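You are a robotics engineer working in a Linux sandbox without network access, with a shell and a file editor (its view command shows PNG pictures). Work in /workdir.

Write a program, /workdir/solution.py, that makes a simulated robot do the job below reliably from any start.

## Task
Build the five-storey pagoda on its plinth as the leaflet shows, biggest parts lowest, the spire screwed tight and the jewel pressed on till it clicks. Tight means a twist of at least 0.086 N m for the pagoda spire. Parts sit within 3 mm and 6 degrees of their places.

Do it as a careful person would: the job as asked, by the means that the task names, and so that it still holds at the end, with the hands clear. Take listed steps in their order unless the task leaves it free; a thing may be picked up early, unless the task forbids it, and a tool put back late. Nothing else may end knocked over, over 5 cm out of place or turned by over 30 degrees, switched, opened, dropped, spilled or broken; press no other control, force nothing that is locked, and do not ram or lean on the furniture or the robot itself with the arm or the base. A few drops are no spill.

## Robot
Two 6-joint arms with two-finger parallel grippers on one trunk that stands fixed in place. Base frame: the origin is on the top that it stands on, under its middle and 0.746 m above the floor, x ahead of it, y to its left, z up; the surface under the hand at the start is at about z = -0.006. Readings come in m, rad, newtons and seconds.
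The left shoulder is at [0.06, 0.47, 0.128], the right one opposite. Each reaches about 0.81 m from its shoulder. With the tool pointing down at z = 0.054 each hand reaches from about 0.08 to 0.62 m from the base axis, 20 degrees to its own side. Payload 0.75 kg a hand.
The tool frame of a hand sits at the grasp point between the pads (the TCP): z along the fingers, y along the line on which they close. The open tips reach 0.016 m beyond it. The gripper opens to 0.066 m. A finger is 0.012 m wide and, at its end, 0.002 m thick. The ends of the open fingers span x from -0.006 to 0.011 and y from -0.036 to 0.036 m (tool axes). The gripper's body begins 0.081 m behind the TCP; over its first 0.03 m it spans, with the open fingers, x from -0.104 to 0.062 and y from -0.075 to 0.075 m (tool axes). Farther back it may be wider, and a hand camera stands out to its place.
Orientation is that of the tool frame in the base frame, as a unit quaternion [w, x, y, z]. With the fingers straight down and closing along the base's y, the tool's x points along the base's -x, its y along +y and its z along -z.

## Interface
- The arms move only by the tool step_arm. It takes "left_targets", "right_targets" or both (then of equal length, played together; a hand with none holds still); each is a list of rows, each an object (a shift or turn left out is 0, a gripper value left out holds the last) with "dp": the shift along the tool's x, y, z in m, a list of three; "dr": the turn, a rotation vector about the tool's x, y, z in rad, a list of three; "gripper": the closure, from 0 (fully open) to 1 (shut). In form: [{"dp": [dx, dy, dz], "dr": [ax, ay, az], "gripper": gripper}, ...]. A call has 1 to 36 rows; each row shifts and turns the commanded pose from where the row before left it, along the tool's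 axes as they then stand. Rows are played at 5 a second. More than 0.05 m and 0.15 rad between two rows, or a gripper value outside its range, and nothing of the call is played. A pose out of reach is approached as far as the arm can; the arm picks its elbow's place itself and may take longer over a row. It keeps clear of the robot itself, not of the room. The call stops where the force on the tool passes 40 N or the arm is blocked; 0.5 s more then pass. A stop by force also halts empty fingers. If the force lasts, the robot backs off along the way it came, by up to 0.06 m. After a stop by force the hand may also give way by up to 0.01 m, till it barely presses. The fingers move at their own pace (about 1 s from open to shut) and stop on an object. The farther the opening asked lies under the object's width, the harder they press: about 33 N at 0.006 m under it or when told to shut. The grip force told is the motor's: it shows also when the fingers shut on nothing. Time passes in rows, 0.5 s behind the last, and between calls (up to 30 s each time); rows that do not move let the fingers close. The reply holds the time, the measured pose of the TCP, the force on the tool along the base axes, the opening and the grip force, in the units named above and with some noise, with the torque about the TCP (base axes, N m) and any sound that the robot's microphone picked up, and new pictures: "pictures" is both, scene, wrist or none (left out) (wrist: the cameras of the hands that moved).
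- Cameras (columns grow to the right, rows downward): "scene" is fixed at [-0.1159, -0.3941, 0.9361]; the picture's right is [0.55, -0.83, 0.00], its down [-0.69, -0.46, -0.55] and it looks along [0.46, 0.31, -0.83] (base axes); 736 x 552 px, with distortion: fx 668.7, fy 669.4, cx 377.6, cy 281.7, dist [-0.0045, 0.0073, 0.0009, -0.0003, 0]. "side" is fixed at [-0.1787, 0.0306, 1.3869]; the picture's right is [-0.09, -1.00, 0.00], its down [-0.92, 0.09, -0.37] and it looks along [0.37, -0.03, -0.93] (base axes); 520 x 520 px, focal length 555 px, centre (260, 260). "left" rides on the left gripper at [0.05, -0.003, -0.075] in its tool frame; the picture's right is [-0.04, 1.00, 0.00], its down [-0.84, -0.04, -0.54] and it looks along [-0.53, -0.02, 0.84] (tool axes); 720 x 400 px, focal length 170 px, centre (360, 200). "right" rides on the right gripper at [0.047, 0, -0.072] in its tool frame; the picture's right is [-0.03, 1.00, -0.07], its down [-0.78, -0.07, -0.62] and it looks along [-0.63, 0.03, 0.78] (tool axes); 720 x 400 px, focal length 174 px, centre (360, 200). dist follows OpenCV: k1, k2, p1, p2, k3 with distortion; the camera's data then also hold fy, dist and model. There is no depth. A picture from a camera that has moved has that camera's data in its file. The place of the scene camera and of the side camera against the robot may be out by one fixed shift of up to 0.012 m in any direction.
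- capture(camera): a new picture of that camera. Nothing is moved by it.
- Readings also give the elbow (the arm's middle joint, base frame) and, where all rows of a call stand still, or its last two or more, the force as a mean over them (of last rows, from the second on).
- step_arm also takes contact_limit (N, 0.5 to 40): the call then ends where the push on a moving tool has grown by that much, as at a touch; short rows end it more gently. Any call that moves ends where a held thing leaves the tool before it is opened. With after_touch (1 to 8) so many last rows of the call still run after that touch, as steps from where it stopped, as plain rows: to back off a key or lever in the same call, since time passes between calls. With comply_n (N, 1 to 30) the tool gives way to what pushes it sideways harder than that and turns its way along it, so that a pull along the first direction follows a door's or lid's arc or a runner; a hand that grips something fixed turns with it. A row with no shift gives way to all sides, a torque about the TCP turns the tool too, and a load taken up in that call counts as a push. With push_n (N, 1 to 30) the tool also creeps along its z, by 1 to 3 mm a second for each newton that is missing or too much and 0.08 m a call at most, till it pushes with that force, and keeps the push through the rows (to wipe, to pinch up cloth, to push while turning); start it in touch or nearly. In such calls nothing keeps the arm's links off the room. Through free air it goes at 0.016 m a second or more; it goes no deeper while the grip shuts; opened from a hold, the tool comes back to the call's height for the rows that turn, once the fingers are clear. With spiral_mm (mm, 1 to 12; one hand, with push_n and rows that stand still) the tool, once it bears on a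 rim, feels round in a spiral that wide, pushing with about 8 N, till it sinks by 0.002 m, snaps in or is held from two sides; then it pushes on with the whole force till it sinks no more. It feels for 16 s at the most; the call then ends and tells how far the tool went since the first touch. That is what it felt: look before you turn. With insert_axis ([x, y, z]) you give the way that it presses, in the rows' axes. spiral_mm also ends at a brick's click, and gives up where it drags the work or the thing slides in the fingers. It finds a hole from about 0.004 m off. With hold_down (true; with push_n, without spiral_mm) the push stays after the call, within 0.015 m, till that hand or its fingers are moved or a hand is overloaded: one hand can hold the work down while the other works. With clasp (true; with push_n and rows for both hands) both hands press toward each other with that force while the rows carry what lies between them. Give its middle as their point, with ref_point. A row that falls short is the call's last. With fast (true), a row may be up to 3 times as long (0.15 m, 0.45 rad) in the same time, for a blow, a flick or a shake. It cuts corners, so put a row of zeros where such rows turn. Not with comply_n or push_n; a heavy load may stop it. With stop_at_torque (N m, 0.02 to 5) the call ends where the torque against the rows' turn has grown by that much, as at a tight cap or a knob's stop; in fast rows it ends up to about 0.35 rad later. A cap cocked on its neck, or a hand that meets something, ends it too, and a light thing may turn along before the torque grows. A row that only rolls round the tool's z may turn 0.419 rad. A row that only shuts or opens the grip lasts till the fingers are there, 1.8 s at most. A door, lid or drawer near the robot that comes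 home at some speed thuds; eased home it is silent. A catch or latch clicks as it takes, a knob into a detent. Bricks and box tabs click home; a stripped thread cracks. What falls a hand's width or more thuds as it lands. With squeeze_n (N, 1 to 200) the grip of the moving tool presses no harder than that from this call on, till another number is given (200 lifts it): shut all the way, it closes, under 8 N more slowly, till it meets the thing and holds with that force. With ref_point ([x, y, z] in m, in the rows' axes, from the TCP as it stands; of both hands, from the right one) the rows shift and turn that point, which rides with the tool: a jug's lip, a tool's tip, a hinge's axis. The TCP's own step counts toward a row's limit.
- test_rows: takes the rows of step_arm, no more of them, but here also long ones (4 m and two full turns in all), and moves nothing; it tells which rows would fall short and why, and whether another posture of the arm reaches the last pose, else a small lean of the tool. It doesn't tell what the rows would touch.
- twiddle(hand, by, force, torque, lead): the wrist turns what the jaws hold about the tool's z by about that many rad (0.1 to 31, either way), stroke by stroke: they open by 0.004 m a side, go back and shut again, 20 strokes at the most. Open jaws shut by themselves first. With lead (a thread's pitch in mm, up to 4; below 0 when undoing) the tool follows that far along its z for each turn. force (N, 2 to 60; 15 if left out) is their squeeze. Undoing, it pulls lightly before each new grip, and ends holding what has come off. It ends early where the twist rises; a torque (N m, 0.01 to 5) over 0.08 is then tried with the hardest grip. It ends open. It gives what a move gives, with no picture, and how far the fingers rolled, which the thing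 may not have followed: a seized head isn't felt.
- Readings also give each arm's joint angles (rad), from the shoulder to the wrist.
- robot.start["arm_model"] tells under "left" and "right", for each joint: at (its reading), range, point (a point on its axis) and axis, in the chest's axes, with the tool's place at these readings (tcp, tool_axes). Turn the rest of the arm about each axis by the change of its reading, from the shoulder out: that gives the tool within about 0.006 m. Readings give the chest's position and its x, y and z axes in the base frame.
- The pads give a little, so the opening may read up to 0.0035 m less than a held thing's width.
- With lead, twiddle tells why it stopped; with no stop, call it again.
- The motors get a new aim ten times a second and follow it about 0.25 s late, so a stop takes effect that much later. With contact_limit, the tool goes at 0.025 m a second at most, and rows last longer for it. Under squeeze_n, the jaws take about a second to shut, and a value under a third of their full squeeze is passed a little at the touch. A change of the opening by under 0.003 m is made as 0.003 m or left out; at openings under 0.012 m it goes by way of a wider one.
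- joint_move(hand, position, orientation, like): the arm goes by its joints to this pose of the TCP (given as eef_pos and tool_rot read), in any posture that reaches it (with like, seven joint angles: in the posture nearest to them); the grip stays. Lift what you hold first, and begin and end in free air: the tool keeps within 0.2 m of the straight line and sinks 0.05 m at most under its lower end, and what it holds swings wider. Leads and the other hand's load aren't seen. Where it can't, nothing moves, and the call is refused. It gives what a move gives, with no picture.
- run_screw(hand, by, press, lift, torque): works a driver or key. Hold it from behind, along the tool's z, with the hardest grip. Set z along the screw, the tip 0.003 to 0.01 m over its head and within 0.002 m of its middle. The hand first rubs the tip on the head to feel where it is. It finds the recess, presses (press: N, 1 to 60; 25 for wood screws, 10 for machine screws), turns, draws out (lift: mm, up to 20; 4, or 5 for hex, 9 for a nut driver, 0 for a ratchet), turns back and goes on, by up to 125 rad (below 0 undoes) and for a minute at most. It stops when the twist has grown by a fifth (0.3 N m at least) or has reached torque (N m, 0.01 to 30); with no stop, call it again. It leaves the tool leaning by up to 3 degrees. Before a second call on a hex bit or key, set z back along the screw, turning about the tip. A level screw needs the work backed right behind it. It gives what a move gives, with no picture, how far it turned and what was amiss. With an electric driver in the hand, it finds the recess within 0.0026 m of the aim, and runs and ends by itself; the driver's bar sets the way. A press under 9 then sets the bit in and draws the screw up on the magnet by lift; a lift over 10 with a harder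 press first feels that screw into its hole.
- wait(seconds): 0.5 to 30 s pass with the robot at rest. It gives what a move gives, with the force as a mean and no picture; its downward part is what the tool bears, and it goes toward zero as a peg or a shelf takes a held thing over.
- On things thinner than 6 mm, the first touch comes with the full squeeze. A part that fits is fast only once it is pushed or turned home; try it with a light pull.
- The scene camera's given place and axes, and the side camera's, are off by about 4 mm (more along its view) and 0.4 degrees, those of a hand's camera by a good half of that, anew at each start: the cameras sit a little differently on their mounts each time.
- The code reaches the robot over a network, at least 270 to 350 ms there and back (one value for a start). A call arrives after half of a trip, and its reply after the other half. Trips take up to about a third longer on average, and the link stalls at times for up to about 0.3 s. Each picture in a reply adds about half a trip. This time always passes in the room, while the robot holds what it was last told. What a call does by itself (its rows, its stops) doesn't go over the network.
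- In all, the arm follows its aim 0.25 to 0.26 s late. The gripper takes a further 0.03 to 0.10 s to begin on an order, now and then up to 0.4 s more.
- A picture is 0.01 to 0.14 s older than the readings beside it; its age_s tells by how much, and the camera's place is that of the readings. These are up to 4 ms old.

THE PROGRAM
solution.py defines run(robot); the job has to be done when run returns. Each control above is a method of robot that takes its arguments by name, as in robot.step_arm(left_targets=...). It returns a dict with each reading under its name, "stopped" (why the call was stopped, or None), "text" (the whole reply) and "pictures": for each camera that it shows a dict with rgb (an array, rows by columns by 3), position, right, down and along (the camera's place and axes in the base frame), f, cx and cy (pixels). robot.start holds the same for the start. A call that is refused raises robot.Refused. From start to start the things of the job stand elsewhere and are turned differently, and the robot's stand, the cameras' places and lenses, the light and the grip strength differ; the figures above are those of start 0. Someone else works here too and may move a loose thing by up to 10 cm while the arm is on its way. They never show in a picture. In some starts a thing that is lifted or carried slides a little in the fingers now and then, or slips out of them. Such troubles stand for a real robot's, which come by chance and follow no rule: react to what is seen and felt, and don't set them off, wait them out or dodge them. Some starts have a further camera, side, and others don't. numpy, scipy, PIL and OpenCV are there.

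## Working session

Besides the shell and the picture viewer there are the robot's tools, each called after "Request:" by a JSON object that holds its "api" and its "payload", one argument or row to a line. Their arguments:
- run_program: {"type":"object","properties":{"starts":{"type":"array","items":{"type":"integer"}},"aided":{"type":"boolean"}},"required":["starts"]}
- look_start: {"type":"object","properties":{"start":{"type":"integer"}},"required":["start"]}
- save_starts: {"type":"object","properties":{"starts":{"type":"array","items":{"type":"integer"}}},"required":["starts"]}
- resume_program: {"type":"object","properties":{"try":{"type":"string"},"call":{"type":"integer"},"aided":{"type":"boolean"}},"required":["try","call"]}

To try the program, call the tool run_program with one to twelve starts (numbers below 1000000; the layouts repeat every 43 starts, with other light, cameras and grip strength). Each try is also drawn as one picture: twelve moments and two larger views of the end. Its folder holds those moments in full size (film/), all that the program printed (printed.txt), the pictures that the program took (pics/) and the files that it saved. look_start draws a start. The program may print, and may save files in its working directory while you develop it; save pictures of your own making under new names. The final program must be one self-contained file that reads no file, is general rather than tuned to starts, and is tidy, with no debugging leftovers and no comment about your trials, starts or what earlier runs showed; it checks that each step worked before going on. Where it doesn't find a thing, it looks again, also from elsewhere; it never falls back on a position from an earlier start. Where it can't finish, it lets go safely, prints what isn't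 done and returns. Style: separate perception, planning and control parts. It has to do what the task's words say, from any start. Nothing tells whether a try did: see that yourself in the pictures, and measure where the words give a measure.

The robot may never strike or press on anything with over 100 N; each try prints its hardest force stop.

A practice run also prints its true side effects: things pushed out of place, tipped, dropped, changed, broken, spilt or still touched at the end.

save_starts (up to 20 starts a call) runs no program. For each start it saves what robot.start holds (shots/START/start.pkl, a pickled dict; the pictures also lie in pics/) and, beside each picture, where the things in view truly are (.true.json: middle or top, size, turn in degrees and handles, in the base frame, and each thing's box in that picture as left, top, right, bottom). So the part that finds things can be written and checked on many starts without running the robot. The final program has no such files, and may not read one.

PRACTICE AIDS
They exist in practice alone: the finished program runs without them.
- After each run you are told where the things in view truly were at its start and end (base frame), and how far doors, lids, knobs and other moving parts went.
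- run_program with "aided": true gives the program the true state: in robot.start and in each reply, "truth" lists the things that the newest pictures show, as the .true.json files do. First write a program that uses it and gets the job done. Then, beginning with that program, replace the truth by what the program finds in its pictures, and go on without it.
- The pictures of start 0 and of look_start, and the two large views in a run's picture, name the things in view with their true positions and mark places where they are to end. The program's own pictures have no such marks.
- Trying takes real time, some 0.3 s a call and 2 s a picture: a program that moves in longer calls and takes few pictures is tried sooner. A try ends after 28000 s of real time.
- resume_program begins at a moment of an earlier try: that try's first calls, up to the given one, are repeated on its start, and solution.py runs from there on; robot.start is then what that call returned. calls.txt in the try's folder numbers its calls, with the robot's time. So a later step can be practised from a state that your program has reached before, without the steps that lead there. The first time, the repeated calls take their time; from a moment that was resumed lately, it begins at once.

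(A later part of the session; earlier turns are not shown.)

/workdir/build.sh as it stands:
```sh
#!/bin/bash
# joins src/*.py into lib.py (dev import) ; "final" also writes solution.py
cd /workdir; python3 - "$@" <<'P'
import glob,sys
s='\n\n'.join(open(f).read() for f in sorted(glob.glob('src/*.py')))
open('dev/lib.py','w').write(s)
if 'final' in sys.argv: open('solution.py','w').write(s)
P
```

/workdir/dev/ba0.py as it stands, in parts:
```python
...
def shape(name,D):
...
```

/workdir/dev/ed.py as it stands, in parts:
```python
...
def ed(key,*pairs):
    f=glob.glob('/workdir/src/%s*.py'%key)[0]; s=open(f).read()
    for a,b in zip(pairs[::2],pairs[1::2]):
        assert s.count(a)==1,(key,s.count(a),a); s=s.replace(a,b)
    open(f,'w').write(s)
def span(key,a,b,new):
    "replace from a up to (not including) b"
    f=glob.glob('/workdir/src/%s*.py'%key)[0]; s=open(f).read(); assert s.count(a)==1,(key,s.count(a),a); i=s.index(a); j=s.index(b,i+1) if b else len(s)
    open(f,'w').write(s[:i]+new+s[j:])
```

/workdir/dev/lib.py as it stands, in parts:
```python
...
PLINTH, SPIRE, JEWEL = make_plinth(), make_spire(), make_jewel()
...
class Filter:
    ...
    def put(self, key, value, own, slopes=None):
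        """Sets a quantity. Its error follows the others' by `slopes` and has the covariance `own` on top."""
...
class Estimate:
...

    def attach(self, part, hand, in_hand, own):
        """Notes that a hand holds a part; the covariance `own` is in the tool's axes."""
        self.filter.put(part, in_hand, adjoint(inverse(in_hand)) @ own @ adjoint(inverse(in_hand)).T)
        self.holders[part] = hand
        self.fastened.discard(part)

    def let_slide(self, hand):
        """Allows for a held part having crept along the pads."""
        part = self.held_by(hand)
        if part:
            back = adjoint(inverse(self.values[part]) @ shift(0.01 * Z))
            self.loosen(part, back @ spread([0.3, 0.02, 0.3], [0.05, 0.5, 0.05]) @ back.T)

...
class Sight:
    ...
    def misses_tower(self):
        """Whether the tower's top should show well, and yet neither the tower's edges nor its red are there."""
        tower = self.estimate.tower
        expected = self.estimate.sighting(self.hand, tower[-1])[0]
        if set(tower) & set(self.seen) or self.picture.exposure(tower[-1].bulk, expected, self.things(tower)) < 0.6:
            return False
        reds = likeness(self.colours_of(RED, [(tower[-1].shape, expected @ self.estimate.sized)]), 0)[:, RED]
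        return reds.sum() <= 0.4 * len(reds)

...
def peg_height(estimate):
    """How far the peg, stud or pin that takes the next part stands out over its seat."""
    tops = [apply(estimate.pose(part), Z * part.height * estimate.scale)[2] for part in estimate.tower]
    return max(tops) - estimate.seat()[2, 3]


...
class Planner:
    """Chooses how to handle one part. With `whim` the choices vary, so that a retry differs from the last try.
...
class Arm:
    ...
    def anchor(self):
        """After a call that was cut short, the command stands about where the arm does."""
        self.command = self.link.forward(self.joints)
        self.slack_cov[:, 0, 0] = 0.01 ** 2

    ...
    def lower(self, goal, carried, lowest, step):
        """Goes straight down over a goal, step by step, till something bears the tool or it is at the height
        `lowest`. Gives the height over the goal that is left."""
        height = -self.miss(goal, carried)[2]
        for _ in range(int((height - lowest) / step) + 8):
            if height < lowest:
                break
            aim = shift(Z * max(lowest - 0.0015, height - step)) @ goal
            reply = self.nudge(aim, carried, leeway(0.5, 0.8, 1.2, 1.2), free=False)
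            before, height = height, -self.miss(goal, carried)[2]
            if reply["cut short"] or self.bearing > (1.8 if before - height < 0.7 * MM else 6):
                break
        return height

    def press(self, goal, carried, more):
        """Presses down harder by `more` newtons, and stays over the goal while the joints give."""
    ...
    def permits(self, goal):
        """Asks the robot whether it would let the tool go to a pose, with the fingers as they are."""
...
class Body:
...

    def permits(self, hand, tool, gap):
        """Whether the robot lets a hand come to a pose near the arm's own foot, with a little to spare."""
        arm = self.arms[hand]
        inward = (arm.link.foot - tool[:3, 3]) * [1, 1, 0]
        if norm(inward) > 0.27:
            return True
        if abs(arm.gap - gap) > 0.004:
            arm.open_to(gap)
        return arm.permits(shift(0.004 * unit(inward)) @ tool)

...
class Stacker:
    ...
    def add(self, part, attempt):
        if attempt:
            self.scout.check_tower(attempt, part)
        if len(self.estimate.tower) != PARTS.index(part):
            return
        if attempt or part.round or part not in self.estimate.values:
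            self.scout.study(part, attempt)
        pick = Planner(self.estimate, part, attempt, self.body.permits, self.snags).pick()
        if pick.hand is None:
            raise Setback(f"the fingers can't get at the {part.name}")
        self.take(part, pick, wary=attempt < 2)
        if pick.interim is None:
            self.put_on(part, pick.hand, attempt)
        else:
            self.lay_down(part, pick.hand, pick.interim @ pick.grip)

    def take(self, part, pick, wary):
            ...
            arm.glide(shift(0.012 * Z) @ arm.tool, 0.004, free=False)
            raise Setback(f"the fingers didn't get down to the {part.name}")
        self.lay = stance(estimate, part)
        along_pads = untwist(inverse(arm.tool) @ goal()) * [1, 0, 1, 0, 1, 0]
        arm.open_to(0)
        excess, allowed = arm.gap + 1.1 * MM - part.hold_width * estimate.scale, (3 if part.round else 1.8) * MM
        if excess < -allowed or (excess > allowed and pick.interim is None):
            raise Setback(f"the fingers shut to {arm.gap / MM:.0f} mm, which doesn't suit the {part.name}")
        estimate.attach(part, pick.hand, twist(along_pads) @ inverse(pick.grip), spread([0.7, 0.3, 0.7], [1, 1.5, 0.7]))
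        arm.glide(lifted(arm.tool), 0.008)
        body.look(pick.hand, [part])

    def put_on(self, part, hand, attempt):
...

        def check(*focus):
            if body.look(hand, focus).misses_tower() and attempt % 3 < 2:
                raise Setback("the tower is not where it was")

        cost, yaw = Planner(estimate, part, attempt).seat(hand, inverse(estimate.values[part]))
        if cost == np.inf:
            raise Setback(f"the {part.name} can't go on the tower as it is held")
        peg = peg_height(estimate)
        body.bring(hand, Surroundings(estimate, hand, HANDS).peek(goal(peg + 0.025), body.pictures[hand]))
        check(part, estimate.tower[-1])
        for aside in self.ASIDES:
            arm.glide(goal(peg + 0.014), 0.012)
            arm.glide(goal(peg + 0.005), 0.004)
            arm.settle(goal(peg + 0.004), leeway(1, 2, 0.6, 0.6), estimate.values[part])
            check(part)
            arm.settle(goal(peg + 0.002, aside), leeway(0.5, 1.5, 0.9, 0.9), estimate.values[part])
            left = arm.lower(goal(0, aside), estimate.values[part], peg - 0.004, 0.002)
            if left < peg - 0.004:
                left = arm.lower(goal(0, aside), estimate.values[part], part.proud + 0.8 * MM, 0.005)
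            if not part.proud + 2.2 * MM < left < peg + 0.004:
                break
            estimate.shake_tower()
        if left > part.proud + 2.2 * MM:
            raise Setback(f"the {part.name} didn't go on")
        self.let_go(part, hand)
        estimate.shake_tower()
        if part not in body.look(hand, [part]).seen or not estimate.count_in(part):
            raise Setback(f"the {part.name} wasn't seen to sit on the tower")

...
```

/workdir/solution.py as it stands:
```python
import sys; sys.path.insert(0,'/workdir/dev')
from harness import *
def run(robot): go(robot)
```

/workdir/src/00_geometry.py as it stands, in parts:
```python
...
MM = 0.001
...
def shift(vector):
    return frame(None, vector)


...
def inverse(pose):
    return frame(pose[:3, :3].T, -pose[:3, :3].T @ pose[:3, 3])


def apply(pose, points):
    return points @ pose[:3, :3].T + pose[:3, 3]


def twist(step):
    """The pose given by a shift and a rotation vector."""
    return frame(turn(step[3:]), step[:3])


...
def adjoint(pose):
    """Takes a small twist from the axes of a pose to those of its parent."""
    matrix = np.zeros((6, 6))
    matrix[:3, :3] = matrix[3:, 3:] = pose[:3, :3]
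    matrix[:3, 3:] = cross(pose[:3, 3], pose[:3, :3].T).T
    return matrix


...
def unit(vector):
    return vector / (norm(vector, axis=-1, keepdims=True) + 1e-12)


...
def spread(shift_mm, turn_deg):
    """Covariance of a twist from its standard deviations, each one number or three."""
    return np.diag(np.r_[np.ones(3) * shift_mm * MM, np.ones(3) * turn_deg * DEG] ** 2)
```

```bash
cd /workdir && cat runs/03[456789]*/trace.txt | grep -o 'short by [0-9.]* m and [0-9.]* rad' | sort | uniq -c | head -12; cat src/40_plan.py; cat dev/ed.py
```

```text
      1 short by 0.002 m and 0.052 rad
      1 short by 0.002 m and 0.07 rad
      1 short by 0.002 m and 0.087 rad
      1 short by 0.003 m and 0.0 rad
      1 short by 0.003 m and 0.017 rad
      2 short by 0.003 m and 0.035 rad
      2 short by 0.003 m and 0.07 rad
      1 short by 0.003 m and 0.122 rad
      1 short by 0.004 m and 0.0 rad
      3 short by 0.004 m and 0.052 rad
      1 short by 0.004 m and 0.07 rad
      1 short by 0.005 m and 0.0 rad
# ======================================================================================================
# Planning: clearances and routes
# ======================================================================================================

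FULL_GAP = 0.066
JOINT_LEVERS = np.array([0.5, 0.5, 0.45, 0.3, 0.3, 0.25])  # turn a joint's angle into a length of way
TWIST_LEVERS = np.array([1, 1, 1, 0.15, 0.15, 0.15])
GAZE = unit(np.array([-0.12, 0, 1]))  # from a hand camera to the middle of what the fingers leave open
PALM = Shape([(box((-45, 64), (-79, 79), (-150, -78)), ROBOT), (box((-125, -45), (-45, 45), (-160, -76)), ROBOT)])
LEAFLET_ZONE = Shape([(box((410, 800), (-380, 380), (0,)) + box((600, 800), (-380, 380), (265,)), PAPER)])


def pointing(yaw, tilt=0.0):
    """The tool's axes with the fingers down, then tilted toward the heading `yaw`, the camera going under."""
    return turn(Z * yaw) @ turn(Y * (np.pi - tilt))


def other_hand(hand):
    return HANDS[hand == "left"]


class Surroundings:
    """What one arm has to keep clear of, as a cloud of points. `but` names parts and hands to leave out."""

    def __init__(self, estimate, hand, but=()):
        self.estimate, self.hand, self.link = estimate, hand, estimate.links[hand]
        self.low = np.maximum(self.link.limits[:, 0] + 0.1, [-2.4, -1.3, 0.5, -2.4, 0.25, -9])
        self.high = np.minimum(self.link.limits[:, 1] - 0.1, [2.4, 9, 2.9, 2.4, 9, 9])
        things = list({"leaflet": (LEAFLET_ZONE, np.eye(4)), **estimate.fixtures}.values())
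        things += [(part.bulk, estimate.pose(part) @ estimate.sized) for part in estimate.known()
                   if part not in but and estimate.holders.get(part) != hand]
        clouds, other = [apply(pose, skin(shape)) for shape, pose in things], other_hand(hand)
        if other not in but:
            elbow, _, wrist, _ = estimate.links[other].chain(estimate.joints[other])[1][2:]
            clouds += [apply(estimate.tool(other), skin(shape)) for shape in (PALM, make_fingers(FULL_GAP))]
            clouds.append(np.linspace(elbow, wrist, 20))
        self.cloud = np.vstack(clouds)
        self.tree = cKDTree(self.cloud)

    def outward(self, place):
        return heading(place - self.link.shoulder)

    def reach(self, tool):
        """Joint angles for a pose of the tool, well inside the arm's range, or None."""
        joints = self.estimate.joints_for(self.hand, tool)
        return joints if joints is not None and ((joints > self.low) & (joints < self.high)).all() else None

    def clearance(self, joints, gap, load=None):
        """The least distance to anything of the arm, its fingers and the part that they hold."""
        estimate = self.estimate
        tool, pivots, _ = self.link.chain(joints + estimate.values[self.hand, "offset"])
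        tool = twist(estimate.values[self.hand, "base"]) @ tool
        bodies = [(PALM, tool), (make_fingers(round(gap, 3)), tool)]
        if load:
            bodies.append((load.bulk, tool @ estimate.values[load] @ estimate.sized))
        least = min(0.04, apply(tool, PALM.points)[:, 2].min() - estimate.table - BOARD_HEIGHT)
        for shape, pose in bodies:
            near = self.cloud[self.tree.query_ball_point(apply(pose, shape.middle), shape.radius + 0.03)]
            if len(near):
                least = min(least, shape.distance(apply(np.linalg.inv(pose), near)).min())
        arm = np.vstack([np.linspace(pivots[2], pivots[4], 15), np.linspace(pivots[4], apply(tool, -0.14 * Z), 4)])
        return min(least, self.tree.query(arm, distance_upper_bound=0.08)[0].min() - 0.04)

    def effort(self, tools, gap, load=None):
        """How awkward and how cramped the worst of some poses of the tool is; infinite if one can't be taken."""
        postures = [self.reach(tool) for tool in tools]
        if any(joints is None for joints in postures):
            return np.inf
        room, postures = min(self.clearance(joints, gap, load) for joints in postures), np.array(postures)
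        margins = np.minimum(postures - self.low, self.high - postures)
        strain = np.exp(-margins / 0.15).sum(1) + np.abs(postures) @ [0, 0, 0, 0.15, 0, 0.1]
        return strain.max() + 4 * MM / room if room > 2 * MM else np.inf

    def route(self, goal):
        """Joint angles to pass on the way to `goal`: the shortest clear way of a few, else the clearest."""
        estimate = self.estimate
        start, gap, load = estimate.joints[self.hand], estimate.gaps[self.hand], estimate.held_by(self.hand)
        ends = self.clearance(start, gap, load), self.clearance(goal, gap, load)
        paths = [np.array([start, *out, *back[::-1], goal])
                 for out, back in itertools.product(self.escapes(start), self.escapes(goal))]
        best = -np.inf, None
        for path in sorted(paths, key=lambda path: norm(np.diff(path, axis=0) * JOINT_LEVERS, axis=1).sum()):
            marks = np.r_[0, np.cumsum(norm(np.diff(path, axis=0) * JOINT_LEVERS, axis=1) + 1e-9)]
            spare = np.inf
            for gone in np.arange(0.01, marks[-1], 0.02):
                wanted = min(0.025, ends[0] + 0.1 * gone - 0.003, ends[1] + 0.1 * (marks[-1] - gone) - 0.003)
                joints = np.array([np.interp(gone, marks, column) for column in path.T])
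                lowest = self.link.forward(joints)[2, 3] - estimate.table - 0.04
                over_table = lowest + max(0, 0.06 - 0.5 * min(gone, marks[-1] - gone)) - (0.04 if load else 0)
                spare = min(spare, self.clearance(joints, gap, load) - wanted, over_table)
                if spare < best[0]:
                    break
            best = max(best, (spare, path[1:]), key=lambda entry: entry[0])
            if spare > 0:
                break
        return best[1] if best[0] > -0.015 else None

    def escapes(self, joints):
        """Ways out of a posture: none, straight up, and up and then toward or away from the shoulder."""
        tool, ways = self.estimate.tool(self.hand, joints), [[]]
        inward = unit((self.link.shoulder - tool[:3, 3]) * [1, 1, 0])
        for up, back in itertools.product((0.02, 0.06, 0.12, 0.2, 0.3), (0, 0.06, 0.15, -0.1)):
            way = [self.reach(shift(Z * min(up, 0.04)) @ tool), self.reach(shift(Z * up + inward * back) @ tool)]
            if way[1] is not None:
                ways.append([stop for stop in way if stop is not None])
        return ways

    def peek(self, tool, picture):
        """A pose near `tool` from which the camera sees the tower's top past the part in the fingers."""
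        estimate, gap, top = self.estimate, self.estimate.gaps[self.hand], self.estimate.tower[-1]
        load, to_camera = estimate.held_by(self.hand), inverse(estimate.values[self.hand, "mount"])
        blinds = [(make_fingers(gap), to_camera), (load.bulk, to_camera @ estimate.values[load] @ estimate.sized)]

        def drawback(offset):
            seen = to_camera @ inverse(shift(offset) @ tool) @ estimate.pose(top)
            return 3 * norm(offset) - picture.exposure(top.bulk, seen, blinds)

        stops = (shift(offset) @ tool for offset in sorted(0.12 * np.c_[lattice(9), np.zeros(81)], key=drawback))
        return next((stop for stop in stops if self.effort([stop, between(stop, tool, 0.5)], gap, load) < 2), tool)

    def viewpoint(self, target, distance, yaw, tilt, lowest):
        """Joint angles from which the camera sees a target, as near to the given yaw and tilt as can be."""
        estimate = self.estimate
        eye, load = estimate.values[self.hand, "mount"][:3, 3], estimate.held_by(self.hand)
        changes = sorted(box(range(-180, 180, 15), range(-40, 70, 10)), key=lambda c: abs(c[0]) + 2 * abs(c[1]))
        for more_yaw, more_tilt in np.array(changes) * DEG:
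            tool = frame(pointing(yaw + more_yaw, tilt + more_tilt), target) @ shift(-eye - distance * GAZE)
            joints = self.reach(tool) if tool[2, 3] > estimate.table + lowest else None
            if joints is not None and self.clearance(joints, FULL_GAP, load) > 0.02:
                return joints
        return None
import glob
def ed(key,*pairs):
    f=glob.glob('/workdir/src/%s*.py'%key)[0]; s=open(f).read()
    for a,b in zip(pairs[::2],pairs[1::2]):
        assert s.count(a)==1,(key,s.count(a),a); s=s.replace(a,b)
    open(f,'w').write(s)
def span(key,a,b,new):
    "replace from a up to (not including) b"
    f=glob.glob('/workdir/src/%s*.py'%key)[0]; s=open(f).read(); assert s.count(a)==1,(key,s.count(a),a); i=s.index(a); j=s.index(b,i+1) if b else len(s)
    open(f,'w').write(s[:i]+new+s[j:])
```

```bash
cd /workdir/dev
python3 - <<'P'
from ed import *
ed('60','''        peg = peg_height(estimate)
        body.bring''','''        peg = peg_height(estimate)
        home = part.proud + min((peg - part.proud) / 2, 0.005)  # a part that stops under this height has gone on
        body.bring''',
'if not part.proud + 2.2 * MM < left < peg + 0.004:','if not home < left < peg + 0.004:',
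'if left > part.proud + 2.2 * MM:','if left > home:',
'''        estimate.attach(part, pick.hand, twist(along_pads) @ inverse(pick.grip), spread([0.7, 0.3, 0.7], [1, 1.5, 0.7]))
''','''        estimate.attach(part, pick.hand, twist(along_pads) @ inverse(pick.grip))
''',
'''        pick = Planner(self.estimate, part, attempt, self.body.permits, self.snags).pick()
''','''        permits = functools.partial(self.body.permits, spare=0.004 if attempt % 3 < 2 else 0)
        pick = Planner(self.estimate, part, attempt, permits, self.snags).pick()
''')
span('30','    def attach(','    def let_slide','''    def attach(self, part, hand, in_hand):
        """Notes that a hand holds a part. Of the small jewel the distance from the camera is least sure."""
        view = unit(apply(in_hand, part.shape.middle) - self.values[hand, "mount"][:3, 3])
        own, back = spread([0.7, 0.3, 0.7], [1, 1.5, 0.7]), adjoint(inverse(in_hand))
        own[:3, :3] += np.outer(view, view) * (1.8 * MM) ** 2 * (part is JEWEL)
        self.filter.put(part, in_hand, back @ own @ back.T)
        self.holders[part] = hand
        self.fastened.discard(part)

''')
ed('35','reds.sum() <= 0.4 * len(reds)','reds.sum() <= 0.15 * len(reds)')
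ed('50','''self.bearing > (1.8 if before - height < 0.7 * MM else 6):
                break
''','''self.bearing > (1.8 if before - height < 0.7 * MM else 6):
                break
        else:
            self.anchor()  # near its own body the robot cuts small steps short without a word
''','''    def permits(self, hand, tool, gap):
        """Whether the robot lets a hand come to a pose near the arm's own foot, with a little to spare."""''',
'''    def permits(self, hand, tool, gap, spare):
        """Whether the robot lets a hand come to a pose near the arm's own foot, with some way to spare."""''',
'shift(0.004 * unit(inward)) @ tool','shift(spare * (unit(inward) - 0.75 * Z)) @ tool')
P
cd .. && ./build.sh && sed -n 1,60p src/20_vision.py && cat src/00_geometry.py | head -40
```

```text
# ======================================================================================================
# Perception: pictures, colours and the fit of a shape's outline to a picture
# ======================================================================================================

Outline = namedtuple("Outline", "points normals inside outside plainness")
Fit = namedtuple("Fit", "pose information pull quality count")


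def soft(value):
    return 1 / (1 + np.exp(-np.clip(value, -20, 20)))


def warmth_of(colours):
    return np.log(colours + 8) @ np.float32([0.5, 0.5, -1])


def likeness(colours, ground_warmth):
    """How well white-balanced colours suit each material, from 0 to 1, along a new last axis.
    Brass is told by being warmer than the ground behind it."""
    r, g, b = np.moveaxis(np.log(colours + 8), -1, 0)
    tint, warmth = np.abs(r - g) + np.abs(g - b), warmth_of(colours)
    red = soft((r - g - 0.38) * 18) * soft((r - 2 * g + b + 0.05) * 12)
    black = soft((4.4 - np.maximum(r, b)) * 7)
    by_material = {
        RED: red,
        WOOD: soft((warmth - 0.14) * 25) * soft((0.33 - r + g) * 16) * soft((g - 4.1) * 6),
        STONE: soft((0.16 - tint) * 35) * soft((g - 4.2) * 8),
        TILE: soft((0.04 - warmth) * 25) * soft((4.78 - g) * 5),
        BRASS: soft((warmth - ground_warmth - 0.16) * 18) * (1 - red),
        STEEL: soft((0.25 - tint) * 16),
        HOLE: soft((4.6 - r) * 4),
        PAPER: soft((0.16 - tint) * 35) * soft((g - 4.4) * 10),
        FELT: soft((-0.05 - warmth) * 30) * soft((b - 4.2) * 10),
        FINGER: black * soft((0.5 - tint) * 10),
        ROBOT: black,
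        ROOM: soft((np.maximum(r, b) - 3.7) * 8),
    }
    return np.stack([by_material[material] for material in range(ROOM + 1)], -1)


class Picture:
    """A pinhole picture. Poses handed to it are in its camera's axes and may hold a scale."""

    def __init__(self, shot, gains=1.0, table_warmth=0.5):
        self.rgb = shot["rgb"].astype(np.float32) * np.float32(gains)
        self.table_warmth = table_warmth
        self.focal = shot["f"]
        self.centre = np.array([shot["cx"], shot["cy"]]) - 0.5
        self.size = np.array(self.rgb.shape[1::-1])

    def suits(self):
        suits = likeness(self.rgb, self.table_warmth)
        suits[..., BRASS] = np.maximum(suits[..., BRASS], 0.4 * suits[..., WOOD])  # its highlights are pale
        return suits

    def suits_at(self, pixels, materials):
        columns, rows = np.moveaxis(np.clip(pixels + 0.5, 0, self.size - 1).astype(int), -1, 0)
        return self.suits[rows, columns, materials]

"""Builds the five-storey model pagoda with two arms.

Perception fits 3D models of the parts to the hand cameras' pictures and keeps one Kalman filter over
the parts' poses, their common scale and the arms' reading errors. Planning picks grips, regrips and
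paths. Control drives the soft joints, and the job ties the steps together and checks each of them.
Lengths are in metres unless a name or a comment says millimetres.
"""
import functools
import itertools
from collections import Counter, namedtuple

import cv2
import numpy as np
from scipy.ndimage import binary_erosion, gaussian_filter, label, maximum_filter
from scipy.spatial import ConvexHull, cKDTree
from scipy.spatial.transform import Rotation

# ======================================================================================================
# Geometry
# ======================================================================================================

MM = 0.001
DEG = np.pi / 180
X, Y, Z = np.eye(3)
HANDS = ("left", "right")
norm = np.linalg.norm


def turn(vector):
    return cv2.Rodrigues(np.asarray(vector, float))[0]


def turn_vector(matrix):
    return Rotation.from_matrix(matrix).as_rotvec()


def frame(rotation=None, place=(0, 0, 0)):
    pose = np.eye(4)
    pose[:3, 3] = place
    if rotation is not None:
```

```bash
cd /workdir && cp solution.py dev/wrapper.py && ./build.sh final && python3 -c "import solution" && awk 'length>120{print FILENAME": "FNR": "length}' src/*.py; python3 -m pyflakes solution.py 2>&1 | head
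```

```text
src/30_estimate.py: 185: 121
src/45_grips.py: 83: 121
python3.13: No module named pyflakes
```

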